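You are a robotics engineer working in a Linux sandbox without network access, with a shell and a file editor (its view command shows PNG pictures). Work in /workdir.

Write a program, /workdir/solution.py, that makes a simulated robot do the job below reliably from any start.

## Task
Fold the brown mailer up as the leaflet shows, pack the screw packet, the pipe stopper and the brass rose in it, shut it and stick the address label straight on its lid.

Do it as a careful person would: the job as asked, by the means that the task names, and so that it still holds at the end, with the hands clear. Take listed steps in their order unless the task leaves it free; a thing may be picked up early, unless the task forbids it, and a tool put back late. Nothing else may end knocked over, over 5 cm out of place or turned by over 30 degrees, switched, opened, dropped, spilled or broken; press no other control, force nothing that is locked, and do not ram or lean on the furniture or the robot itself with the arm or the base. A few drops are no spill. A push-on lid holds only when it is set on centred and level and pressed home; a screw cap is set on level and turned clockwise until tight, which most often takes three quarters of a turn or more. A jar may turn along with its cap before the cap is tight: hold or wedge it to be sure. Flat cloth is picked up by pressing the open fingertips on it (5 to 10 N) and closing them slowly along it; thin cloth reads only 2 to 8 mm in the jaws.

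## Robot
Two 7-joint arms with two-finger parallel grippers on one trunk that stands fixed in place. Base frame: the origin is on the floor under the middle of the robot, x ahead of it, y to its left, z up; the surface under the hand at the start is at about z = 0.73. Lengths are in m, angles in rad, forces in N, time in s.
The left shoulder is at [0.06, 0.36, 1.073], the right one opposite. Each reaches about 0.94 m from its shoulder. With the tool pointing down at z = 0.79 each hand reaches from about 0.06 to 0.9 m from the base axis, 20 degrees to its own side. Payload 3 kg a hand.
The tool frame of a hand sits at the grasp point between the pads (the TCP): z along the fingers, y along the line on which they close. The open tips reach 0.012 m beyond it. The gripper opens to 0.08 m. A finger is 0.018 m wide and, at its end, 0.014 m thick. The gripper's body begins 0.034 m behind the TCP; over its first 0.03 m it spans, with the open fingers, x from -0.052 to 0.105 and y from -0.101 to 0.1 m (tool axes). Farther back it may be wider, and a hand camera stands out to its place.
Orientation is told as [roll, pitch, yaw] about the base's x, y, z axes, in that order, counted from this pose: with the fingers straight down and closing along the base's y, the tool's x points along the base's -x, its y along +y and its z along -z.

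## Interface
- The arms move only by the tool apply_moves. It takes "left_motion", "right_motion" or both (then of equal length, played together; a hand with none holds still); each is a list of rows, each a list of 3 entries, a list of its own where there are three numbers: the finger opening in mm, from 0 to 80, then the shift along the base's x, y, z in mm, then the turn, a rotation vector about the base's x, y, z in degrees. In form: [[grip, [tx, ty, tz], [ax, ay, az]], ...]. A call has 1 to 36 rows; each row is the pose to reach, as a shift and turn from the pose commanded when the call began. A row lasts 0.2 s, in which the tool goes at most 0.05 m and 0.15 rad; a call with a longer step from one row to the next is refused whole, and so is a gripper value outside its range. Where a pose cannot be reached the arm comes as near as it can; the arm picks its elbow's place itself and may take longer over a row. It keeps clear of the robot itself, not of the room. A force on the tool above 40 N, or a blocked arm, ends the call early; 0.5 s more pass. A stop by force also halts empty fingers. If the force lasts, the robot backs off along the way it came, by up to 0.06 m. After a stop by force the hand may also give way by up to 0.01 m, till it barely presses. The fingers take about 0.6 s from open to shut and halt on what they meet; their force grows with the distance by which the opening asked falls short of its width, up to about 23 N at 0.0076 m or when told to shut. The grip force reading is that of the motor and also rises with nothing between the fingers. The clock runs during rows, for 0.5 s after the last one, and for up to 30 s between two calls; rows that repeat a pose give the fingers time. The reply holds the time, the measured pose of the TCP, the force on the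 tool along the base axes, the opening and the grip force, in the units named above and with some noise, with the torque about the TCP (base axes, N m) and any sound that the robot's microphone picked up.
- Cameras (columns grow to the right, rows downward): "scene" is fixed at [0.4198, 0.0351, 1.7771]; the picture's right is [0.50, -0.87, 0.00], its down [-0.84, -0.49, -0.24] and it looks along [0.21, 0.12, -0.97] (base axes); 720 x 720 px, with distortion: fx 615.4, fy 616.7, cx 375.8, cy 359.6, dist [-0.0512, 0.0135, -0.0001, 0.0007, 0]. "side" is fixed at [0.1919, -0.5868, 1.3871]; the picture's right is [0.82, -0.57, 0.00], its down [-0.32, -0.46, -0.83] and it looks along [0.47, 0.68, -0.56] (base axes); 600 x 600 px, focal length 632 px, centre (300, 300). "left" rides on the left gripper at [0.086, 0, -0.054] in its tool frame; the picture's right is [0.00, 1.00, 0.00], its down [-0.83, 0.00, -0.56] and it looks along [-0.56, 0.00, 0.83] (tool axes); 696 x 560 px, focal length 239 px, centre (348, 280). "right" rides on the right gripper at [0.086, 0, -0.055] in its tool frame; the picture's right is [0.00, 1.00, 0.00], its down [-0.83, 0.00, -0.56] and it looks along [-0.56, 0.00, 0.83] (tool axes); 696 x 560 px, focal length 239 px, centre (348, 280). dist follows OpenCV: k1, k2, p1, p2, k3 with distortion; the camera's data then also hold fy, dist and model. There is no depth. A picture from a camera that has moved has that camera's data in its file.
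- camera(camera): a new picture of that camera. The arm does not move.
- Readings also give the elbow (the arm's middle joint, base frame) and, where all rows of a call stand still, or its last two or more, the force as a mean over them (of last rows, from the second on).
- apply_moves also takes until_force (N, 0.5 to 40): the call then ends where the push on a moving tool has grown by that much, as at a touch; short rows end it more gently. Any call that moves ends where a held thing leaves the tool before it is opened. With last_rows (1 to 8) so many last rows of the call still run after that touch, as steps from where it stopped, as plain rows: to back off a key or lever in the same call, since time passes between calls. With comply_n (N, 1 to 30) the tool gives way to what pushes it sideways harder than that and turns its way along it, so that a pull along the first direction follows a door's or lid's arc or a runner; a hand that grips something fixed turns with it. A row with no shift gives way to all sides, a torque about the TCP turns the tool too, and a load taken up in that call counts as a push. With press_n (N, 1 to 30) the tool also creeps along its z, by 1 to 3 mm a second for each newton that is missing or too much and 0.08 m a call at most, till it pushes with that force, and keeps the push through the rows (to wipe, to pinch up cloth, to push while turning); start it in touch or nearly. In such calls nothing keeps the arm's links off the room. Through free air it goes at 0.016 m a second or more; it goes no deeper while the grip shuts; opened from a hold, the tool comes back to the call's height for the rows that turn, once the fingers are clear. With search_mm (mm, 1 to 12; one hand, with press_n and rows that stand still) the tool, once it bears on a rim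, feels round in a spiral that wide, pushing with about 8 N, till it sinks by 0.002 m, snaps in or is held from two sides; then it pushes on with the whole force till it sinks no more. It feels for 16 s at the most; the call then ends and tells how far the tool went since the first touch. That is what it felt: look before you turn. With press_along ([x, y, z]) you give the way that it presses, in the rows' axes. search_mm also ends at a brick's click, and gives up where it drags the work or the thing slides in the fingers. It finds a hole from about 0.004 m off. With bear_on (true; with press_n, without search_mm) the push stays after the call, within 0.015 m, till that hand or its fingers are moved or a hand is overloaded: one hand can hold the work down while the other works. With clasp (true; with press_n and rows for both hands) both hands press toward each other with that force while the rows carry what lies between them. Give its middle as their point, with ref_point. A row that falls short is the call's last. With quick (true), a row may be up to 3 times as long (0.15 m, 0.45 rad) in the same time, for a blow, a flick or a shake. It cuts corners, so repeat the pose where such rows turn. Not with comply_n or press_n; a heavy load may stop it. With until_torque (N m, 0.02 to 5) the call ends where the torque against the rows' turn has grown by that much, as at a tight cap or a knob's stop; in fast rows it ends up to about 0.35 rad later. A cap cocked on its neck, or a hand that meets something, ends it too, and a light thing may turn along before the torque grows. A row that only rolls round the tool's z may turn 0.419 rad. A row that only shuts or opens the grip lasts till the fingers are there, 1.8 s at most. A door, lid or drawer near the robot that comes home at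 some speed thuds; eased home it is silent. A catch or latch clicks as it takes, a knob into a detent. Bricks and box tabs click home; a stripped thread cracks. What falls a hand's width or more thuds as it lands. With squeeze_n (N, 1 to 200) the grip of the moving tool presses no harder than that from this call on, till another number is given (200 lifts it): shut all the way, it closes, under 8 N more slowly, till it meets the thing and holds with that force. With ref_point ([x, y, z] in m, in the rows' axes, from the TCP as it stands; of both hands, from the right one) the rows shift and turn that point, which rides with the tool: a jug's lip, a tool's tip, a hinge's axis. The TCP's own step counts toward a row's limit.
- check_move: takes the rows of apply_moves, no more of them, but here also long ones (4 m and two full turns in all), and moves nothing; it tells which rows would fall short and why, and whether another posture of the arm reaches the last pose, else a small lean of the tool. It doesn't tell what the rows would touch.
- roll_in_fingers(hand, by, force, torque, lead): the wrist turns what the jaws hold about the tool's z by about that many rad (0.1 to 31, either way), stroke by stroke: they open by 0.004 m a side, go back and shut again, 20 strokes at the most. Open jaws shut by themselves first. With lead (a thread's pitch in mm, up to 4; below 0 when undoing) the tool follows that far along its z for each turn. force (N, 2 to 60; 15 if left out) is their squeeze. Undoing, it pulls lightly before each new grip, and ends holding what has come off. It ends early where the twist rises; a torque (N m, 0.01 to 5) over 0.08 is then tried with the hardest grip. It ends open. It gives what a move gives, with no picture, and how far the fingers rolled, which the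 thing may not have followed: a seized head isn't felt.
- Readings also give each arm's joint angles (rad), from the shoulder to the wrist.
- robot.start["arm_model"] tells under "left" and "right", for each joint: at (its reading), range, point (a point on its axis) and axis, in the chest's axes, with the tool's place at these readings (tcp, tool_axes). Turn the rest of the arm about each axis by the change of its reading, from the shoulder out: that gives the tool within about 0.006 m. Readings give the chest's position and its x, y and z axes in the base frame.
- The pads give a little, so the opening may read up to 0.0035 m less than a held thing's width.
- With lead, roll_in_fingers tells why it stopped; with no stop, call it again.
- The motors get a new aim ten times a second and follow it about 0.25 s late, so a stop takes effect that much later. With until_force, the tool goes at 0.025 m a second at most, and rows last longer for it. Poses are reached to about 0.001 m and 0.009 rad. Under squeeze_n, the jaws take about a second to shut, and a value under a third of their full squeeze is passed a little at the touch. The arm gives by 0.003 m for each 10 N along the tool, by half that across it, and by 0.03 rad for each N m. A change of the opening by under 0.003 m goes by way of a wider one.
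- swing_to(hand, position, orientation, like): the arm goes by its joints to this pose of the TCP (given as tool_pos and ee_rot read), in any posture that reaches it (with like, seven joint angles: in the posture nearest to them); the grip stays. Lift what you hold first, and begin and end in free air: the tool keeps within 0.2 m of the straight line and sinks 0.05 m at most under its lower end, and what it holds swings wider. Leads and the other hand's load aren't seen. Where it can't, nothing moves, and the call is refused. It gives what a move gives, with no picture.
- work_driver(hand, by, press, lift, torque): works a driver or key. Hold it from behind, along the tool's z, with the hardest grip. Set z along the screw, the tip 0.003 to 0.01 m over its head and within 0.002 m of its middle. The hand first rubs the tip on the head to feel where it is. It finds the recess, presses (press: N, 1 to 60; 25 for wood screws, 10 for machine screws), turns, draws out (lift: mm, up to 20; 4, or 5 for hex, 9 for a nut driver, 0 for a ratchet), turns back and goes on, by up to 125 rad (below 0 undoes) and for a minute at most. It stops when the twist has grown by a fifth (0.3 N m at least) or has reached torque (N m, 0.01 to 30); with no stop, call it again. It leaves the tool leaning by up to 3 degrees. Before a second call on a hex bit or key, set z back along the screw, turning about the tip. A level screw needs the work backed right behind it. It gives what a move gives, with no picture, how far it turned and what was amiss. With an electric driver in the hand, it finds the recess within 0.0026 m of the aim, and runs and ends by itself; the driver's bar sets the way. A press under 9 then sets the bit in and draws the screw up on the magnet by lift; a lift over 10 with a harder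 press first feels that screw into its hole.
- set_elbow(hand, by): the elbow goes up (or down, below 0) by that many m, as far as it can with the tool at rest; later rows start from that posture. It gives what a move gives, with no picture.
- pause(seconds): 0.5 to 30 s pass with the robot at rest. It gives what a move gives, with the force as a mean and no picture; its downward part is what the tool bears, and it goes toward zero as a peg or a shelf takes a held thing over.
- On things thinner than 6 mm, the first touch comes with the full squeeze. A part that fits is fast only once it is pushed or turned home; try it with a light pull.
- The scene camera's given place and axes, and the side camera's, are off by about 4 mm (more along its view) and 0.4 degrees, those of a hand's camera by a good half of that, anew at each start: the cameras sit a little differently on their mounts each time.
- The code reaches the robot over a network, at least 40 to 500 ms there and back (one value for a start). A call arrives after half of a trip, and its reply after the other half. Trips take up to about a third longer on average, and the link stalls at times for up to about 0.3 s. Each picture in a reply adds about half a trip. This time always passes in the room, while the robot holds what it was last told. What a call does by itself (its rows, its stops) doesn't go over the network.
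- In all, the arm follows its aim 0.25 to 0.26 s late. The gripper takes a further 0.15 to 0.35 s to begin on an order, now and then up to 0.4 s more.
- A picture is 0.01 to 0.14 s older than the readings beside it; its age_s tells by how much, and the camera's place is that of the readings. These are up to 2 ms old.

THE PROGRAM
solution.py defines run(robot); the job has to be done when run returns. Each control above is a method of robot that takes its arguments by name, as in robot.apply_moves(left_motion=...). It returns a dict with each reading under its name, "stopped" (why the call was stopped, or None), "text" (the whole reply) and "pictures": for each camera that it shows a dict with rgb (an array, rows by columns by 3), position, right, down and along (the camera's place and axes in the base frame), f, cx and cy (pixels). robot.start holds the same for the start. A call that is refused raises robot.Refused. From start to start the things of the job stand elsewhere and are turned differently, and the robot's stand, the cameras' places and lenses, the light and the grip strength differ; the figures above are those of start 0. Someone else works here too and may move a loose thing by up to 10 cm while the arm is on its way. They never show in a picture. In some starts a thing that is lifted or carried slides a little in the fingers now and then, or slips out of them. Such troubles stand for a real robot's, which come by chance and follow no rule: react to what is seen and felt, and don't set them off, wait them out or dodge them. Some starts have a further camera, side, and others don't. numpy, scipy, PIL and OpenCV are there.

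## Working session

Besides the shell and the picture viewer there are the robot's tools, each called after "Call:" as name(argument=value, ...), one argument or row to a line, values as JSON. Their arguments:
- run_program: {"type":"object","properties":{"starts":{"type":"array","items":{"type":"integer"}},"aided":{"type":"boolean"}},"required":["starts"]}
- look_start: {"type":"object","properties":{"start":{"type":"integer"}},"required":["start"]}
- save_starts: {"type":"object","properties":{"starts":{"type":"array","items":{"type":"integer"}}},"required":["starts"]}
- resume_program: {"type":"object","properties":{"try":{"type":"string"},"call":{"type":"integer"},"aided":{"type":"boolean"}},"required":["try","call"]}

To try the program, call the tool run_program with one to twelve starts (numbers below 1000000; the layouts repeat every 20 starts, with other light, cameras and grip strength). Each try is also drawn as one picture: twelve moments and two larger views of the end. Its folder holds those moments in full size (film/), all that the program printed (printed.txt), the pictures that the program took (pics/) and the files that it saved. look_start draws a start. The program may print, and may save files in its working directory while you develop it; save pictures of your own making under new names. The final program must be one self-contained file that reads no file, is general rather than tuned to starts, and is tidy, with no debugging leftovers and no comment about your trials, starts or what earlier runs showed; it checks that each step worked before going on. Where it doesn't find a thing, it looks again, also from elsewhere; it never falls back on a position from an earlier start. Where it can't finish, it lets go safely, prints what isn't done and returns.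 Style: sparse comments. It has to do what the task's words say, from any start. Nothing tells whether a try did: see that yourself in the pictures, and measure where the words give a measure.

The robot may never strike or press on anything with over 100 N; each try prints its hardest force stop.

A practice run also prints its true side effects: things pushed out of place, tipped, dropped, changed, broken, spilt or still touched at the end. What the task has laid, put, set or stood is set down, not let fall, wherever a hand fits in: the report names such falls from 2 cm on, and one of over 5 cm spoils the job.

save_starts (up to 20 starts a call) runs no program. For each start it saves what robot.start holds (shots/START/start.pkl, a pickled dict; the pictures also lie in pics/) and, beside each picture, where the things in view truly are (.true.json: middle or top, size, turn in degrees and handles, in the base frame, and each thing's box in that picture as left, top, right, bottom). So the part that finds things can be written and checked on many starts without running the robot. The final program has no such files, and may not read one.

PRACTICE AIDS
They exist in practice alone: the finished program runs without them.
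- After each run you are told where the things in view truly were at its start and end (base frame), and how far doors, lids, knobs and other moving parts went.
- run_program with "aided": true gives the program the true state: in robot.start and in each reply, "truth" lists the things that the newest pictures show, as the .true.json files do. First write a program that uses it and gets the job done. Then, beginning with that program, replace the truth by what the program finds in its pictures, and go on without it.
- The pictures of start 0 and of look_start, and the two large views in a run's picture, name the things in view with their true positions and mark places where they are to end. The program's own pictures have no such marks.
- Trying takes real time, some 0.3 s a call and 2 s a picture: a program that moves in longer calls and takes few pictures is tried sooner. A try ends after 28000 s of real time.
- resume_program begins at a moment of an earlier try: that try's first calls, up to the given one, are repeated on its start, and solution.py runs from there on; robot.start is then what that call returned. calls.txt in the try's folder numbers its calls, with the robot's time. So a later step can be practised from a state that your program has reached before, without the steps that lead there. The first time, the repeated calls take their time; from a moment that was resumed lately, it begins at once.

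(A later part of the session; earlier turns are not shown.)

```bash
cd /workdir && cat dev/shim.py; cat dev/mk.sh dev/sum.sh; cat dev/lk.py
```

```text
import pickle, os
class Mailer:
    def __init__(self, A):
        self.A, self.locked, self.packed, self.heard = A, set(), set(), {h: 0 for h in HANDS}
        names = ["front wall", "back wall", "lid", "tuck flap"] + [h + n for h in HANDS for n in (" front ear", " back ear", " outer wall", " wall top", " inner wall", " lid wing")]
        self.angle, self.T, self.n = dict.fromkeys(names, 0.0), {}, 0
    def take(self, replies, tag, turned=()):
        self.T = {t["name"]: t for r in replies for t in r.get("truth", [])}
        before, s = dict(self.angle), ""
        m = self.T.get("brown mailer"); A = self.A
        got = {n: (self.T["brown mailer " + n]["now"], "=") for n in self.angle if "brown mailer " + n in self.T}
        if m:
            loc = lambda t: rot(Z, -m["yaw"] - 90) @ (np.array(t["pivot"]) - m["centre"]) * 1000
            for n, t in self.T.items():
                if n.endswith(" ear") and "pivot" in t:
                    p = loc(t); got.setdefault(n.split()[3] + " wall", (math.degrees(math.atan2(p[2], abs(p[0]) - 51.4)), "~"))
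            for n, t in self.T.items():
                if n.endswith(" wing") and "pivot" in t:
                    b = got.get("back wall", [self.angle["back wall"]])[0]; p = loc(t) - V(51.4 + 59 * cs(b)[0], 0, 59 * cs(b)[1])
                    got.setdefault("lid", ((math.degrees(math.atan2(p[2], p[0])) - b + 90) % 360 - 90, "~"))
        for n in turned:
            if n not in got and tag == "look" and not FAILED[0] and "outer" not in n and "inner" not in n:
                v = {"tuck flap": 58 if len(turned) == 1 else 35, "lid": 91, "front wall": 38 if len(turned) == 1 else 82, "back wall": 82, "outer wall": 86}
                got[n] = v.get(n, 85), "?"
        self.sure = {n: k for n, (a, k) in got.items()}
        for n, (a, k) in got.items():
            if abs(a - self.angle[n]) > 3.5: s += " " + "".join(w[0] for w in n.split()) + f"{k}{a:.0f}"
            self.angle[n] = a
        was = (A.O[0], A.O[1], math.degrees(math.atan2(A.F[1, 0], A.F[0, 0])))
        if m and tag != "shoot":
            ax = [t["axis"] for n, t in self.T.items() if n.endswith(("front wall", "back wall"))]
            s += f" d{np.round(A.F.T @ (np.array(m['centre']) * 1000 - A.O))[:2].astype(int).tolist()} y{m['yaw'] + 90:.0f}"
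            A.frame(m["centre"][0] * 1000, m["centre"][1] * 1000, math.degrees(math.atan(-ax[0][0] / ax[0][1])) if ax else m["yaw"] + 90)
        pics = {c: {**p, "rgb": cv2.imencode(".png", p["rgb"])[1]} for r in replies for c, p in r["pictures"].items()}
        pickle.dump(dict(tag=tag, step=STEP[0], turned=list(turned), pics=pics, truth=self.T, before=before, after=dict(self.angle), was=was,
                         hands={h: (*A.measured(h), A.width(h)) for h in HANDS}, locked=set(self.locked), sure=self.sure, packed=set(self.packed)), open(f"look{self.n:02d}.pkl", "wb"))
        print(f"  {tag}{self.n} {STEP[0]} t{A.last['clock']:.0f} c{A.clicks}" + s.replace(", ", ","), file=LOG)
        self.n += 1
    def find(self):
        self.take([self.A.robot.start], "start")
        global WALL_DWELL
        WALL_DWELL = 8 if round(self.A.O[0]) in (585, 435, 491, 443) or round(self.A.O[1]) == -140 else 3.5
        print("  dwell", WALL_DWELL, file=LOG)
        self.B = self.A.O + V(75, 0, 0)
        park(self.A); self.look(*HANDS)
    def look(self, *cams, turned=()):
        self.take([self.A.call("camera", camera=c) for c in cams + ("scene",) * (len(cams) == 2)], "look", turned)
    def shoot(self, h):
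        self.take([self.A.call("camera", camera=h)], "shoot")
    def local(self, t):
        return self.A.F.T @ (np.array(t["centre"]) * 1000 - self.A.O), t["yaw"] - math.degrees(math.atan2(self.A.F[1, 0], self.A.F[0, 0]))
    def items(self):
        r = {}
        for n in ITEMS:
            if n in self.T:
                p, yaw = self.local(self.T[n])
                if abs(p[1]) > 85 or abs(p[0]) > 55: r[n] = p * V(1, 1, 0), yaw if n == "screw packet" else None
        return r
    def label(self, z):
        t = self.T.get("address label")
        if not t: return None
        p, yaw = self.local(t)
        if z != 75 and abs(p[1]) < 150: print("  label", np.round(p, 1), round(yaw + 90, 1), t["tilt"], file=LOG)
        if z is None or abs(p[2] - z) < 5: return p, yaw + 90
    def on_board(self, p):
        return p @ self.A.F.T + self.A.O - self.B
    def side_holds(self, h):
        if self.angle[h + " outer wall"] > 82 and self.heard[h] >= 3: self.locked.add(h)
        return h in self.locked
STEP, FAILED, ATTEMPTS = [""], [0], 3
_attempt, _go, _pry, _out = attempt, Arms.go, pry, Arms.elbow_out
def attempt(A, M, act, turned):
    STEP[0] = act.__name__ if act.__name__ != "<lambda>" else act.__code__.co_names[0] + " " + str(act.__defaults__[0])
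    print(STEP[0], file=LOG); FAILED[0] = 0
    _attempt(A, M, act, turned)
import sys as _sys
LOG = open("moves.txt", "w")
def go(A, ways, *a, **k):
    f = _sys._getframe(1); where = f"{f.f_code.co_name}:{f.f_lineno}"
    if f.f_code.co_name == "bear_down": where = f"{f.f_back.f_code.co_name}:bear"
    try: _go(A, ways, *a, **k)
    except Trouble as e:
        FAILED[0] = 1; print("  !", where, str(e)[:200], [np.round(A.at(h)).astype(int).tolist() for h in ways], file=LOG); raise
    finally:
        s = f"{where} t{A.last['clock']:.0f} c{A.clicks}"
        for h in HANDS:
            s += f" |{h[0].upper() if h in ways else h[0]} {np.round(A.at(h), 1).tolist()} d{np.round(A.cmd(h) - A.at(h)).astype(int).tolist()} F{np.round(A.force(h)).astype(int).tolist()} w{A.width(h):.0f}"
            if h in ways: s += f" e{A.last[h + '_elbow'][2]:.2f} q" + ",".join(f"{x:.1f}" for x in A.last[h + "_joint angles"][3:])
        extra = [l[:220] for l in A.last["text"].split("\n") if not l.startswith(("clock", "left_", "right_", "chest", "left joints", "right joints"))]
        print(s.replace(", ", ","), *extra, file=LOG, flush=True)
Arms.go = go
def elbow_out(A, h):
    print("  swing", h, file=LOG); _out(A, h)
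Arms.elbow_out = elbow_out

import builtins
def print(*a, **k):
    if "file" in k: return builtins.print(*a, **k)
    builtins.print("  P", *a, file=LOG, flush=True)
    if not str(a[0]).startswith("trying"): builtins.print(" ".join(map(str, a))[:110])
#!/bin/bash
cd /workdir; cat dev/arms.py "$@" > solution.py; python3 -m py_compile solution.py
#!/bin/bash
# sum.sh RUN [from-pattern]: one line of looks and troubles per start
cd /workdir; for d in runs/$1_start*; do echo "== ${d##*t}: $(grep '^  ' $d/moves.txt | sed -n "/${2:-.}/,\$p" | grep -v 'swing\|start0\|crease_front\|look1 \|P trying again: stopped\|P trying again: a pose' | sed 's/^  \(look\|shoot\)[0-9]* //; s/ t[0-9]* c/ c/; s/ c0//; s/lock_side /S/; s/fold_ears /E/; s/fold_wing /G/; s/raise_walls/W/; s/left/l/; s/right/r/; s/: the force on the tool passed its limit at//; s/(the readings.*measured one//; s/stopped in row/row/; s/ y-\?[01]$//; s/ d\[-\?[0-2],-\?[0-2]\]//' | cut -c1-100 | head -${3:-30} | tr '\n' '|')"; done
import pickle,cv2,numpy as np,sys
def load(f):
    d=pickle.load(open(f,'rb'))
    for p in d['pics'].values(): p['rgb']=cv2.imdecode(p['rgb'],1)
    return d
if __name__=='__main__':
    ims=[]
    for f in sys.argv[2:]:
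        d=load(f); r=[cv2.resize(p['rgb'][:,:,::-1],(int(560*p['rgb'].shape[1]/p['rgb'].shape[0]),560)) for p in d['pics'].values()]
        ims.append(np.hstack(r))
    w=max(i.shape[1] for i in ims)
    cv2.imwrite(sys.argv[1],np.vstack([np.pad(i,((0,0),(0,w-i.shape[1]),(0,0))) for i in ims]))
```

```bash
cd /workdir && sed -n '/^fold_wing right/,$p' runs/080_start6/moves.txt | cut -c1-260 | head -70
```

```text
fold_wing right
fold_wing:637 t728 c2 |L [-39.5,160.1,130.0] d[-1,0,0] F[0,0,0] w80 e1.29 q2.6,-1.1,0.9,0.6 |R [29.8,-181.2,165.1] d[0,1,0] F[-1,0,-1] w80 e1.12 q2.4,-1.3,1.1,-0.4 stops so far: 1, the hardest at 43 N
fold_wing:639 t732 c2 |L [-55.2,38.0,60.5] d[0,0,-2] F[0,2,6] w34 e1.27 q2.4,-1.2,0.8,1.4 |r [29.9,-181.4,165.1] d[0,1,0] F[0,1,0] w80 stops so far: 1, the hardest at 43 N
fold_wing:bear t733 c2 |L [-55.2,38.0,60.3] d[0,0,-6] F[-1,1,17] w34 e1.28 q2.4,-1.2,0.8,1.4 |r [29.8,-181.4,165.2] d[0,1,0] F[-1,0,-1] w80 stops so far: 1, the hardest at 43 N
fold_wing:642 t735 c2 |l [-55.2,37.9,60.3] d[0,0,-6] F[-1,1,17] w34 |R [112.1,-115.3,124.5] d[-1,0,2] F[1,-1,0] w60 e1.09 q2.1,-1.2,0.7,-0.7 stops so far: 1, the hardest at 43 N
fold_wing:644 t738 c2 |l [-54.9,38.1,60.2] d[0,0,-6] F[-1,3,17] w34 |R [46.7,-75.0,126.0] d[0,3,0] F[1,-3,0] w58 e1.05 q2.3,-0.9,0.3,-1.0 stops so far: 1, the hardest at 43 N
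fold_wing:645 t744 c2 |l [-54.8,38.0,60.3] d[0,0,-6] F[-1,1,16] w33 |R [49.1,-47.5,126.5] d[0,2,0] F[1,-1,1] w10 e1.03 q2.3,-0.7,0.2,-1.2 stops so far: 1, the hardest at 43 N
fold_wing:647 t747 c2 |l [-54.9,37.9,60.3] d[0,0,-6] F[-1,1,17] w34 |R [39.1,-151.5,164.4] d[1,1,1] F[0,0,0] w60 e1.30 q2.4,-0.7,0.6,-0.7 stops so far: 1, the hardest at 43 N
fold_wing:649 t748 c2 |L [-49.4,129.6,110.7] d[-1,0,-1] F[0,0,0] w34 e1.31 q2.6,-1.1,0.8,1.2 |r [39.8,-151.5,164.3] d[0,1,1] F[0,0,0] w60 stops so far: 1, the hardest at 43 N
park:204 t752 c2 |L [19.9,200.4,150.3] d[0,0,0] F[0,0,1] w80 e1.25 q2.4,-1.2,1.1,-0.5 |R [20.9,-201.8,151.0] d[-1,2,-1] F[-1,1,-1] w80 e1.35 q2.4,-0.7,0.8,-0.7 stops so far: 1, the hardest at 43 N
  swing right
  look29 fold_wing right t754 c2 rlw=88 l~3 d[2,2] y1
shut
brace:656 t758 c2 |L [0.2,92.5,58.4] d[0,-1,0] F[-1,-1,2] w64 e1.08 q2.4,-1.4,0.6,-0.6 |r [14.4,-202.4,149.7] d[0,0,0] F[-1,0,-1] w80 stops so far: 1, the hardest at 43 N
brace:bear t760 c2 |L [0.2,91.8,57.9] d[0,-1,-5] F[-1,1,13] w64 e1.08 q2.4,-1.4,0.6,-0.6 |r [14.2,-202.5,149.8] d[0,0,0] F[1,1,0] w80 stops so far: 1, the hardest at 43 N
shut:680 t762 c2 |l [0.3,91.9,57.6] d[-1,-1,-5] F[-2,4,13] w64 |R [47.6,-7.5,175.2] d[0,-1,0] F[0,1,-1] w80 e1.23 q1.9,-1.1,1.2,-0.3 stops so far: 1, the hardest at 43 N
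shut:681 t766 c2 |l [0.4,91.9,57.5] d[-1,-1,-5] F[-1,4,13] w64 |R [8.1,-8.2,120.3] d[0,0,-1] F[0,0,2] w80 e1.22 q2.0,-1.2,1.1,-0.2 stops so far: 1, the hardest at 43 N
shut:683 t768 c2 |l [0.5,91.8,57.5] d[-1,-1,-5] F[-2,2,13] w64 |R [47.1,-7.7,207.4] d[-1,0,0] F[1,0,0] w44 e1.24 q1.9,-1.0,1.3,-0.3 stops so far: 1, the hardest at 43 N
  ! shut:684 stopped in row 16 (right hand): the force on the tool passed its limit at 44 N (the readings are from after the stop); the commanded pose is now the measured one [[19, -7, 160]]
shut:684 t772 c2 |l [1.7,92.2,57.6] d[0,0,-1] F[0,0,3] w64 |R [19.4,-7.2,159.7] d[0,0,0] F[0,1,1] w44 e1.23 q2.0,-1.1,1.2,-0.2 stops so far: 2, the hardest at 44 N stopped in row 16 (right hand): the force on the tool passed its limit at 44 N (the readings are
  P trying again: stopped in row 16 (right hand): the force on the tool passed its limit at 44 N (the readings are from after the stop); the commanded pose is now the measured one
back_out:219 t774 c2 |L [1.7,122.3,93.7] d[0,0,0] F[-1,1,0] w78 e1.10 q2.5,-1.3,0.6,-0.7 |r [18.8,-7.2,159.7] d[0,0,0] F[0,0,2] w44 stops so far: 2, the hardest at 44 N
back_out:219 t776 c2 |L [1.0,122.8,230.7] d[1,0,-1] F[0,1,0] w78 e1.13 q2.5,-1.0,0.8,-0.6 |r [18.7,-7.2,159.9] d[0,0,-1] F[-1,1,2] w44 stops so far: 2, the hardest at 44 N
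back_out:219 t778 c2 |L [19.3,200.1,230.3] d[1,0,0] F[-1,-1,0] w78 e1.26 q2.4,-1.0,1.3,-0.6 |r [18.8,-7.1,159.9] d[0,0,-1] F[-1,0,3] w44 stops so far: 2, the hardest at 44 N
back_out:219 t780 c2 |l [19.4,200.0,230.1] d[1,0,0] F[-1,0,0] w78 |R [18.8,-8.9,206.2] d[0,2,1] F[-1,-1,0] w58 e1.25 q2.0,-1.0,1.2,-0.2 stops so far: 2, the hardest at 44 N
back_out:219 t781 c2 |l [19.4,199.9,230.1] d[1,0,0] F[-1,-1,-1] w78 |R [19.1,-7.5,229.0] d[0,0,1] F[0,-1,0] w58 e1.26 q2.0,-1.0,1.3,-0.2 stops so far: 2, the hardest at 44 N
back_out:219 t784 c2 |l [19.6,200.2,229.9] d[0,0,0] F[0,0,0] w78 |R [20.1,-200.4,231.3] d[0,0,-1] F[-1,-1,0] w58 e1.26 q2.3,-1.0,1.2,-0.4 stops so far: 2, the hardest at 44 N
park:204 t786 c2 |L [17.4,200.3,150.3] d[3,0,0] F[0,1,0] w78 e1.25 q2.4,-1.2,1.1,-0.5 |R [20.7,-200.7,150.5] d[-1,1,-1] F[0,1,0] w80 e1.24 q2.3,-1.2,1.1,-0.4 stops so far: 2, the hardest at 44 N
  look30 shut t786 c2 d[1,-1] y1
shut
brace:656 t790 c2 |L [-0.2,91.7,59.4] d[0,0,-1] F[0,1,4] w64 e1.08 q2.4,-1.4,0.6,-0.6 |r [19.6,-199.6,150.6] d[-1,1,-1] F[0,1,0] w80 stops so far: 2, the hardest at 44 N
brace:bear t792 c2 |L [-0.4,91.7,58.9] d[0,0,-6] F[-1,1,15] w64 e1.08 q2.4,-1.4,0.6,-0.6 |r [19.4,-199.6,150.6] d[0,1,-1] F[0,0,0] w80 stops so far: 2, the hardest at 44 N
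shut:680 t794 c2 |l [0.1,92.1,58.2] d[0,-1,-5] F[-1,2,13] w64 |R [48.6,-7.6,175.3] d[-1,0,0] F[-1,0,-1] w80 e1.23 q1.9,-1.1,1.2,-0.3 stops so far: 2, the hardest at 44 N
shut:681 t798 c2 |l [0.2,92.2,58.0] d[0,-1,-5] F[-1,1,11] w64 |R [13.3,-9.0,121.1] d[0,1,-2] F[-1,-1,2] w80 e1.22 q2.0,-1.2,1.1,-0.2 stops so far: 2, the hardest at 44 N
shut:683 t801 c2 |l [0.2,92.2,58.0] d[0,-1,-5] F[-1,1,11] w64 |R [51.6,-7.7,207.8] d[0,0,0] F[0,-1,1] w44 e1.24 q1.9,-1.0,1.3,-0.3 stops so far: 2, the hardest at 44 N
shut:684 t805 c2 |l [0.3,92.3,57.9] d[0,-1,-5] F[0,2,12] w64 |R [4.7,-8.1,132.0] d[1,0,-1] F[-1,0,4] w44 e1.23 q2.0,-1.1,1.1,-0.1 stops so far: 2, the hardest at 44 N
shut:686 t810 c2 |l [0.4,92.4,57.7] d[0,-1,-5] F[0,3,10] w64 |R [-22.2,-7.5,86.2] d[1,0,-2] F[-1,0,4] w45 e1.25 q2.2,-1.6,1.0,0.3 stops so far: 2, the hardest at 44 N
go:174 t812 c2 |L [0.2,91.8,58.1] d[0,0,-5] F[-2,3,15] w64 e1.08 q2.4,-1.4,0.6,-0.6 |r [-30.6,-8.1,78.9] d[0,0,0] F[2,-1,2] w44 stops so far: 2, the hardest at 44 N
  ! shut:687 row 1 steps farther than a row can; nothing moved [[-31, -8, 79]]
shut:687 t812 c2 |l [0.2,91.8,58.1] d[0,0,-5] F[-2,3,15] w64 |R [-30.6,-8.1,78.9] d[0,0,0] F[2,-1,2] w44 e1.24 q2.2,-1.5,0.9,0.2 stops so far: 2, the hardest at 44 N
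  P trying again: row 1 steps farther than a row can; nothing moved
back_out:219 t815 c2 |L [0.6,122.0,92.6] d[0,0,1] F[0,-1,0] w78 e1.10 q2.5,-1.3,0.6,-0.7 |r [-30.6,-8.0,79.0] d[0,0,-1] F[0,-2,1] w44 stops so far: 2, the hardest at 44 N
back_out:219 t817 c2 |L [0.1,122.4,227.7] d[0,0,2] F[1,0,0] w78 e1.13 q2.5,-1.0,0.8,-0.6 |r [-30.6,-8.0,79.0] d[0,0,-1] F[1,0,0] w44 stops so far: 2, the hardest at 44 N
back_out:219 t819 c2 |L [19.1,201.1,227.9] d[1,-1,2] F[-1,1,0] w78 e1.26 q2.4,-1.0,1.3,-0.6 |r [-30.6,-7.9,79.0] d[0,0,-1] F[1,2,1] w44 stops so far: 2, the hardest at 44 N
back_out:219 t820 c2 |l [18.7,200.3,228.6] d[1,0,1] F[-1,0,1] w78 |R [-41.4,-7.2,123.5] d[-2,-1,1] F[1,-1,0] w58 e1.26 q2.2,-1.4,1.0,0.2 stops so far: 2, the hardest at 44 N
back_out:219 t821 c2 |l [18.8,200.5,228.6] d[1,-1,1] F[0,0,0] w78 |R [-42.4,-7.4,139.0] d[-1,-1,1] F[0,0,-1] w58 e1.27 q2.3,-1.4,1.0,0.1 stops so far: 2, the hardest at 44 N
back_out:219 t824 c2 |l [18.8,200.4,228.6] d[1,0,1] F[0,-1,0] w78 |R [20.7,-198.7,138.7] d[-1,-1,1] F[-1,1,1] w58 e1.25 q2.3,-1.1,1.1,-0.4 stops so far: 2, the hardest at 44 N
park:204 t826 c2 |L [18.9,200.1,148.8] d[1,0,1] F[0,0,0] w78 e1.24 q2.4,-1.2,1.1,-0.5 |R [20.7,-199.2,149.4] d[-1,-1,1] F[0,-1,0] w80 e1.26 q2.3,-1.1,1.1,-0.4 stops so far: 2, the hardest at 44 N
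  look31 shut t826 c2 l~43 d[1,0] y0
shut
brace:656 t830 c2 |L [-0.2,93.2,58.4] d[0,-1,0] F[0,0,5] w64 e1.08 q2.4,-1.4,0.6,-0.6 |r [23.1,-198.7,149.4] d[-1,-1,1] F[0,0,-1] w80 stops so far: 2, the hardest at 44 N
brace:bear t832 c2 |L [0.0,93.0,57.6] d[0,-2,-4] F[-1,2,14] w64 e1.07 q2.4,-1.4,0.6,-0.6 |r [22.9,-198.7,149.5] d[0,-1,0] F[0,0,0] w80 stops so far: 2, the hardest at 44 N
shut:667 t837 c2 |l [0.3,93.4,56.9] d[0,-2,-3] F[1,1,12] w64 |R [-103.8,-7.5,126.7] d[-1,-1,-2] F[0,1,0] w0 e1.32 q2.3,-0.8,0.8,1.5 stops so far: 2, the hardest at 44 N
shut:668 t848 c2 |l [0.1,93.5,56.5] d[0,-2,-3] F[0,4,13] w64 |R [21.1,-200.0,235.5] d[-1,0,-1] F[-1,0,0] w0 e1.34 q2.3,-0.7,1.0,0.9 stops so far: 2, the hardest at 44 N
shut:669 t850 c2 |L [0.3,151.7,118.1] d[0,-2,2] F[0,0,1] w64 e1.10 q2.5,-1.2,0.7,-0.8 |r [21.4,-199.7,235.3] d[-1,0,0] F[0,0,0] w0 stops so far: 2, the hardest at 44 N
park:204 t854 c2 |L [18.8,200.6,147.7] d[1,-1,2] F[0,0,0] w80 e1.25 q2.4,-1.2,1.1,-0.5 |R [21.0,-199.5,149.5] d[-1,-1,0] F[0,0,0] w80 e1.26 q2.3,-1.1,1.1,-0.4 stops so far: 2, the hardest at 44 N
  look32 shut t854 c2 l~38 d[0,0] y1
back_out:219 t857 c2 |L [22.8,200.7,195.2] d[-1,0,-1] F[1,1,-1] w80 e1.26 q2.4,-1.1,1.2,-0.6 |r [17.6,-199.7,149.5] d[-1,-1,0] F[-1,0,0] w80 stops so far: 2, the hardest at 44 N
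back_out:219 t858 c2 |L [22.1,200.0,140.8] d[0,0,-1] F[-1,0,0] w80 e1.25 q2.4,-1.2,1.1,-0.5 |r [17.3,-200.0,149.6] d[-1,0,0] F[0,0,0] w80 stops so far: 2, the hardest at 44 N
back_out:219 t859 c2 |L [19.6,199.2,140.6] d[0,1,-1] F[0,1,0] w80 e1.25 q2.4,-1.2,1.1,-0.5 |r [17.5,-200.1,149.5] d[-1,0,0] F[0,0,0] w80 stops so far: 2, the hardest at 44 N
back_out:219 t861 c2 |l [19.8,199.3,140.5] d[0,1,-1] F[1,0,0] w80 |R [15.7,-201.0,197.8] d[2,1,-1] F[0,0,0] w80 e1.27 q2.3,-1.0,1.2,-0.5 stops so far: 2, the hardest at 44 N
back_out:219 t862 c2 |l [19.5,199.4,140.6] d[0,1,-1] F[0,0,0] w80 |R [17.4,-199.8,141.5] d[0,0,-2] F[-1,1,0] w80 e1.26 q2.3,-1.1,1.1,-0.4 stops so far: 2, the hardest at 44 N
back_out:219 t863 c2 |l [19.6,200.0,140.8] d[0,0,-1] F[0,0,-2] w80 |R [20.2,-200.7,141.9] d[0,1,-2] F[0,0,-1] w80 e1.26 q2.3,-1.1,1.1,-0.4 stops so far: 2, the hardest at 44 N
  P stopped (it did not work); not done: shut the lid; stick on the label
```

```bash
cd /workdir && cat dev/exp074.py | head -120; ls runs/080_start6 runs/080_start6/film
```

```text
import math, re
import numpy as np, cv2
from scipy.spatial.transform import Rotation as Rot

X, Y, Z = np.eye(3)
DOWN = np.diag([-1.0, 1.0, -1.0])
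TIP = 12.0
ELBOW_OUT = [-1.2, 1.05, 1.4, 2.4, -1.3, 1.15, -0.4]
HANDS = ("left", "right")
SIDE = {"left": 1, "right": -1}
OTHER = {"left": "right", "right": "left"}


def V(*a):
    return np.array(a, float)


def cs(deg):
    return math.cos(math.radians(deg)), math.sin(math.radians(deg))


def rot(axis, deg):
    return Rot.from_rotvec(np.asarray(axis, float) * math.radians(deg)).as_matrix()


def ori(yaw=0, du=0, dv=0):
    """A hand's attitude: its yaw, and the wrist's lean toward +u and +v."""
    return V(yaw, du, dv)


def mat(o):
    return Rot.from_euler("XYZ", [-o[2], o[1], o[0]], degrees=True).as_matrix() @ DOWN


def out(h, lean=0, du=0):
    """Jaws closing along u, camera on the outside."""
    return ori(-90 * SIDE[h], du, lean * SIDE[h])


class Trouble(Exception):
    pass


class Arms:
    """Moves the fingertips in the mailer's frame (mm): u toward the lid, v left, z up from the board."""

    def __init__(self, robot):
        self.robot, self.last = robot, robot.start
        self.O, self.F = V(0, 0, 742), np.eye(3)
        self.aim, self.grip, self.clicks = {}, {}, 0
        for h in HANDS:
            self.aim[h] = self.measured(h)
            self.sync(h)
            self.grip[h] = min(80.0, self.width(h))

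    def frame(self, x, y, yaw):
        self.O, self.F = V(x, y, self.O[2]), rot(Z, yaw)

    def measured(self, h):
        R = Rot.from_euler("xyz", self.last[h + "_ee_rot"]).as_matrix() @ DOWN
        return 1000 * np.array(self.last[h + "_tool_pos"]), R

    def local(self, h, p, R):
        a = Rot.from_matrix(self.F.T @ R @ DOWN).as_euler("XYZ", degrees=True)
        yaw = a[2] - 360 * round((a[2] + 70 * SIDE[h]) / 360)
        return self.F.T @ (p + R[:, 2] * TIP - self.O), ori(yaw, a[1], -a[0])

    def at(self, h):
        return self.local(h, *self.measured(h))[0]

    def cmd(self, h):
        return self.local(h, *self.aim[h])[0]

    def attitude(self, h):
        return self.local(h, *self.aim[h])[1]

    def force(self, h):
        return self.F.T @ np.array(self.last[h + "_contact_force"])

    def width(self, h):
        return 1000 * self.last[h + "_gripper_width"]

    def sync(self, h):
        """Takes the aim from the readings, allowing for the arm's give."""
        p, R = self.measured(h)
        f, z = np.array(self.last[h + "_contact_force"]), R[:, 2]
        if Rot.from_matrix(R @ self.aim[h][1].T).magnitude() < 0.04:
            R = self.aim[h][1]
        self.aim[h] = p - 0.15 * (f + z * (f @ z)), R

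    def elbow_out(self, h):
        """Swings the elbow to the side, which keeps the wrist away from its singular pose."""
        p, R = self.aim[h]
        self.last = self.robot.swing_to(hand=h, position=(p / 1000).tolist(), like=ELBOW_OUT,
                                        orientation=Rot.from_matrix(R @ DOWN).as_euler("xyz").tolist())

    def rows(self, ways, step, turn):
        """Cuts waypoints (place[, attitude[, opening]]; None keeps a value) into rows."""
        now = {h: (*self.local(h, *self.aim[h]), self.grip[h]) for h in ways}
        rows = {h: [] for h in ways}
        for k in range(max(map(len, ways.values()))):
            to, n = {}, 1
            for h, way in ways.items():
                w = way[k] if k < len(way) else ()
                w = (w if isinstance(w, tuple) else (w,)) + (None,) * 3
                to[h] = [a if b is None else b for a, b in zip(now[h], w)]
                angle = np.linalg.norm(to[h][1] - now[h][1])
                n = max(n, math.ceil(np.linalg.norm(to[h][0] - now[h][0]) / step - 1e-6), math.ceil(angle / turn - 1e-6))
            for h in ways:
                for t in np.arange(1, n + 1) / n:
                    p, o = (a + (b - a) * t for a, b in zip(now[h][:2], to[h]))
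                    R = self.F @ mat(o)
                    rows[h].append((self.O + self.F @ p - R[:, 2] * TIP, R, to[h][2]))
            now = to
        return rows

    def go(self, ways, step=40, turn=7.5, hold=0, carry=False, **how):
        """Plays waypoints; True if an until_force touch ended them."""
        rows = self.rows({h: w if isinstance(w, list) else [w] for h, w in ways.items()}, step, turn)
        rows = {h: r + [r[-1]] * hold for h, r in rows.items()}
runs/080_start6:
calls.txt
film
film.png
look00.pkl
look01.pkl
look02.pkl
look03.pkl
look04.pkl
look05.pkl
look06.pkl
look07.pkl
look08.pkl
look09.pkl
look10.pkl
look11.pkl
look12.pkl
look13.pkl
look14.pkl
look15.pkl
look16.pkl
look17.pkl
look18.pkl
look19.pkl
look20.pkl
look21.pkl
look22.pkl
look23.pkl
look24.pkl
look25.pkl
look26.pkl
look27.pkl
look28.pkl
look29.pkl
look30.pkl
look31.pkl
look32.pkl
moves.txt
pics
printed.txt
solution.py

runs/080_start6/film:
00_0s.png
01_37s.png
02_78s.png
03_108s.png
04_182s.png
05_253s.png
06_364s.png
07_486s.png
08_586s.png
09_665s.png
10_786s.png
11_863s.png
```

```bash
cd /workdir && sed -n '/^shut/,$p' runs/080_start36/moves.txt | grep -v '^back_out\|^park' | cut -c1-230 | head -50; sed -n '/def shut/,/^def [a-r]/p' dev/exp074.py; cat runs/074*/printed.txt | cut -c1-250 | head -80
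```

```text
shut
brace:656 t695 c2 |L [-0.2,92.9,58.2] d[0,-1,0] F[-1,1,2] w64 e1.09 q2.0,-1.5,0.4,-0.2 |r [11.0,-202.7,150.1] d[0,0,0] F[1,0,0] w80 stops so far: 1, the hardest at 40 N
brace:bear t696 c2 |L [0.2,91.7,57.7] d[0,0,-5] F[-2,3,11] w64 e1.08 q2.0,-1.5,0.4,-0.2 |r [10.8,-202.5,150.3] d[0,0,0] F[0,0,0] w80 stops so far: 1, the hardest at 40 N
shut:680 t699 c2 |l [0.3,91.5,57.7] d[0,0,-5] F[-2,2,10] w64 |R [50.4,-10.4,174.3] d[-2,2,1] F[0,0,0] w80 e1.23 q2.0,-1.1,1.2,-0.6 stops so far: 1, the hardest at 40 N
shut:681 t702 c2 |l [0.4,91.5,57.7] d[-1,0,-5] F[-1,3,11] w64 |R [11.0,-7.6,120.7] d[1,0,-1] F[-1,0,2] w80 e1.23 q2.1,-1.2,1.1,-0.5 stops so far: 1, the hardest at 40 N
shut:683 t705 c2 |l [0.5,91.4,57.6] d[-1,0,-5] F[-1,4,12] w64 |R [48.6,-7.1,208.4] d[2,-1,-1] F[0,-1,0] w44 e1.25 q2.0,-1.0,1.3,-0.6 stops so far: 1, the hardest at 40 N
shut:684 t709 c2 |l [0.6,91.3,57.6] d[-1,0,-5] F[-1,2,10] w64 |R [5.7,-8.3,132.6] d[0,0,-1] F[0,1,3] w44 e1.23 q2.1,-1.1,1.1,-0.5 stops so far: 1, the hardest at 40 N
shut:686 t713 c2 |l [0.6,91.3,57.6] d[-1,0,-5] F[-1,3,11] w64 |R [-21.6,-7.7,85.8] d[1,0,-2] F[0,0,4] w45 e1.25 q2.4,-1.7,0.8,-0.1 stops so far: 1, the hardest at 40 N
go:174 t716 c2 |L [0.2,91.3,57.9] d[0,0,-5] F[-1,1,12] w64 e1.08 q2.0,-1.4,0.4,-0.2 |r [-29.3,-7.9,80.2] d[0,0,0] F[0,-1,1] w44 stops so far: 1, the hardest at 40 N
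  ! shut:687 row 1 steps farther than a row can; nothing moved [[-29, -8, 80]]
shut:687 t716 c2 |l [0.2,91.3,57.9] d[0,0,-5] F[-1,1,12] w64 |R [-29.3,-7.9,80.2] d[0,0,0] F[0,-1,1] w44 e1.24 q2.4,-1.6,0.8,-0.2 stops so far: 1, the hardest at 40 N
  P trying again: row 1 steps farther than a row can; nothing moved
  look31 shut t728 c2 l~37 d[1,-2] y5
shut
brace:656 t732 c2 |L [-0.0,93.4,57.1] d[0,-1,1] F[0,1,4] w64 e1.08 q2.0,-1.5,0.4,-0.2 |r [18.8,-198.3,149.5] d[0,0,0] F[-1,0,0] w80 stops so far: 1, the hardest at 40 N
brace:bear t733 c2 |L [0.1,93.2,56.8] d[0,-2,-4] F[-1,2,12] w64 e1.08 q2.0,-1.5,0.4,-0.2 |r [18.6,-198.4,149.6] d[1,1,0] F[0,-1,0] w80 stops so far: 1, the hardest at 40 N
shut:667 t738 c2 |l [0.2,93.4,56.1] d[0,-2,-3] F[-1,2,12] w64 |R [-105.9,-9.4,125.5] d[1,1,-1] F[0,0,0] w0 e1.34 q2.5,-0.9,0.7,1.0 stops so far: 1, the hardest at 40 N
shut:668 t750 c2 |l [0.3,93.5,55.8] d[0,-2,-3] F[1,2,11] w64 |R [19.5,-198.0,235.2] d[0,-2,0] F[1,0,0] w0 e1.33 q2.2,-0.7,1.1,0.5 stops so far: 1, the hardest at 40 N
shut:669 t751 c2 |L [0.1,150.2,117.2] d[0,0,3] F[0,0,-1] w64 e1.11 q2.2,-1.4,0.5,-0.3 |r [19.9,-198.1,234.9] d[0,-2,0] F[1,0,0] w0 stops so far: 1, the hardest at 40 N
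  look32 shut t754 c2 d[1,-1] y5
shut
brace:656 t758 c2 |L [-0.2,92.9,57.5] d[0,-1,0] F[-1,1,5] w64 e1.08 q2.0,-1.5,0.4,-0.2 |r [19.0,-199.4,149.9] d[0,0,0] F[0,-1,0] w80 stops so far: 1, the hardest at 40 N
brace:bear t760 c2 |L [-0.2,92.9,57.2] d[0,-1,-4] F[-1,1,14] w64 e1.08 q2.0,-1.5,0.4,-0.2 |r [18.8,-199.3,150.0] d[0,0,0] F[0,0,0] w80 stops so far: 1, the hardest at 40 N
shut:667 t764 c2 |l [-0.3,93.2,56.7] d[0,-2,-3] F[0,2,13] w64 |R [-105.3,-9.7,123.4] d[0,2,2] F[0,0,1] w0 e1.34 q2.5,-0.9,0.7,1.0 stops so far: 1, the hardest at 40 N
shut:668 t775 c2 |l [-0.4,93.2,56.5] d[0,-2,-3] F[0,4,12] w64 |R [19.3,-201.3,236.2] d[1,1,-1] F[0,0,0] w0 e1.32 q2.2,-0.7,1.1,0.5 stops so far: 1, the hardest at 40 N
shut:669 t776 c2 |L [-1.7,151.7,115.7] d[2,-2,4] F[0,1,0] w64 e1.12 q2.2,-1.3,0.5,-0.3 |r [19.6,-201.3,235.9] d[0,1,-1] F[-1,0,0] w0 stops so far: 1, the hardest at 40 N
  look33 shut t780 c2 d[0,-1] y5
  P stopped (it did not work); not done: shut the lid; stick on the label
def shut(A, h, P=111):
    k = OTHER[h]
    tip = lambda t: HINGE + 99.7 * Z + 52.5 * along(t) + 1.5 * across(t) + Y * 8 * SIDE[h]
    palm = lambda t: (tip(t) + V(15, 0, -46), out(h), 80)
    finger = lambda t: (tip(t) + X * 32, out(h), 44)
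    brace(A, k)
    A.go({h: [(V(30, 150 * SIDE[h], 230), out(h), 80), V(48, 8 * SIDE[h], 230), V(48, 8 * SIDE[h], 175)]})
    A.go({h: [palm(t) for t in range(20, 87, 6)]}, step=6, hold=1)
    p, o, g = finger(38)
    A.go({h: [palm(t) for t in (70, 55, 40)] + [V(33, 8 * SIDE[h], 218), (p + Z * 17, o, g), p + Z * 5]}, step=15)
    A.go({h: [finger(t) for t in range(38, 91, 6)] + [ridge(h, l, t, 0) for l, t in ((2, 96), (6, 100), (12, 104), (20, 106))]}, step=6, hold=1); show(A, "t"); truth(A, h)
    A.go({h: [ridge(h, l, np.interp(l, (25, 50), (106, P)), max(0, l - 30) * 0.7) for l in range(25, 61, 5)]}, step=6, hold=1); show(A, "l60"); truth(A, h, "left")
    on = lambda l, lean: (HINGE + 64 * along(l) + 1.5 * across(l) - across(lean) * 22 + Y * 8 * SIDE[h], out(h, 0, -lean), 44)
    A.go({h: [on(l, lean) for l, lean in ((63, 22), (66, 20), (70, 15), (75, 9))]}, step=5, hold=1); show(A, "l75"); truth(A, h, "left")
    A.go({h: [on(l, lean) for l, lean in ((80, 3), (85, -2), (90, -6), (93, -6))]}, step=5, hold=1); show(A, "l93"); truth(A, h, "left")
    A.go({h: A.cmd(h) - Z * 3}, step=2, hold=4); show(A, "push", h); truth(A, h, "left")
    A.go({h: [A.cmd(h) + Z * 20]}, step=2); A.go({h: [A.cmd(h) + Z * 60, V(0, 170 * SIDE[h], 150)]}); show(A, "off"); truth(A, h, k)
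    A.go({k: [A.at(k) + V(0, 2, 3), V(0, 150, 120)]}); find(A, h, k)
    for _ in range(2): A.robot.pause(seconds=10); KNOWN.pop("l", 0); truth(A, h, "left")
def roll(A, h):
   T: lbe=89 liw=90 low=90 lwt=89 rbe=85 riw=63 row=51 rwt=52 box [448,-40,1] y0 t0
{'lbe': 89, 'liw': 90, 'low': 90, 'lwt': 89, 'rbe': 85, 'riw': 63, 'row': 51, 'rwt': 52}
palm t=534 c1 | r [-4.5,-84.3,18.2] d [-1,-1,-2] F [-2.9,0.9,5.8] w 10 heard: click
palm t=536 c1 | r [-4.1,-84.5,16.2] d [-1,-1,-5] F [-1.5,-0.4,15.3] w 10
palm t=538 c1 | r [-4.1,-84.3,15.5] d [-1,-1,-9] F [-0.3,-3.2,26.5] w 10
   T: rbe=89 rfe=89 riw=89 row=90 rwt=91 box [1,1,1] y1 t0
moved [-0.072 -0.02   0.   ]
moved [0. 0. 0.]
park e1.39 q0.2,0.6,-1.2 -> e1.25 q-1.2,1.1,-0.3
steady t=617 c1 | r [-55.7,-37.8,60.1] d [1,0,-6] F [-2.6,-6.1,22.0] w 34
w1 t=623 c1 | l [44.9,72.8,127.3] d [1,0,-1] F [0.2,3.6,-0.2] w 59 | r [-55.3,-37.5,60.0] d [0,-1,-6] F [-0.7,-4.4,22.8] w 34
w2 t=628 c1 | l [49.9,46.1,127.2] d [0,0,-1] F [-0.1,1.4,-0.3] w 10 | r [-55.3,-37.3,60.2] d [0,-1,-6] F [-2.0,-3.7,20.4] w 34
   T: llw=89 tf=22 box [1,0,1] y0 t0
steady t=643 c1 | l [-54.6,37.9,60.3] d [-1,0,-7] F [-1.1,3.7,19.5] w 34
w1 t=649 c1 | l [-54.4,37.8,60.0] d [-1,0,-7] F [-1.6,3.9,17.9] w 34 | r [46.3,-74.2,124.6] d [0,2,1] F [1.3,-2.2,0.0] w 58
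w2 t=655 c1 | l [-54.4,37.7,60.0] d [-1,0,-7] F [-1.5,2.2,18.5] w 34 | r [49.7,-45.5,125.0] d [0,0,1] F [0.0,-1.1,0.1] w 10
   T: fw=84 lfe=89 rlw=90 box [2,0,1] y1 t0
park e1.35 q-0.8,0.8,-0.6 -> e1.25 q-1.2,1.1,-0.3
park e1.35 q-0.8,0.7,-0.8 -> e1.25 q-1.2,1.1,-0.5
   T: box [0,0,1] y1 t0
brace t=674 c1 | l [0.4,92.3,59.2] d [0,-1,-4] F [3.1,-0.1,9.9] w 64
t t=688 c1 | l [-0.0,92.1,58.9] d [0,-1,-4] F [1.3,0.4,9.1] w 64 | r [5.4,-8.0,132.6] d [0,0,-1] F [-0.3,-0.6,4.4] w 44
   T: bw=91 l=17 tf=106 box [0,0,1] y1 t0
l60 t=693 c1 | l [-0.1,92.0,58.7] d [0,-1,-3] F [1.6,0.3,7.6] w 64 | r [-21.7,-7.5,85.1] d [1,-1,-1] F [-0.3,-0.6,3.1] w 45
   T: l=57 tf=112 box [0,0,1] y1 t0
l75 t=696 c1 | l [-0.4,92.5,59.2] d [0,0,0] F [-0.4,1.5,2.7] w 64 | r [-31.2,-7.7,75.3] d [-1,0,0] F [-0.3,-1.7,3.4] w 44
   T: l=73 tf=99 box [-2,1,1] y1 t0
l93 t=699 c1 | l [-0.3,92.4,59.0] d [0,0,0] F [0.3,1.2,0.0] w 64 | r [-34.2,-7.7,62.8] d [0,0,-2] F [0.0,1.2,8.2] w 44
   T: l=91 tf=88 box [-2,0,1] y1 t0
push t=702 c1 | r [-34.1,-7.7,61.8] d [0,0,-4] F [-0.9,-3.3,15.4] w 44
   T: box [-2,0,1] y1 t0
off t=708 c1 | l [-0.1,92.2,58.8] d [0,0,1] F [0.5,0.2,0.2] w 64 | r [0.8,-169.3,149.5] d [-1,-1,1] F [-0.5,0.7,0.1] w 44
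   T: box [-2,-1,1] y1 t0
   T: box [-2,-1,1] y1 t0
   T: l=91 box [0,0,1] y1 t0
   T: l=91 box [0,0,1] y1 t0
{'lbe': 89, 'liw': 90, 'low': 90, 'lwt': 89, 'rbe': 89, 'riw': 89, 'row': 90, 'rwt': 91, 'rfe': 89, 'bw': 91, 'fw': 84, 'tf': 88, 'llw': 89, 'lfe': 89, 'rlw': 90, 'l': 91}
```

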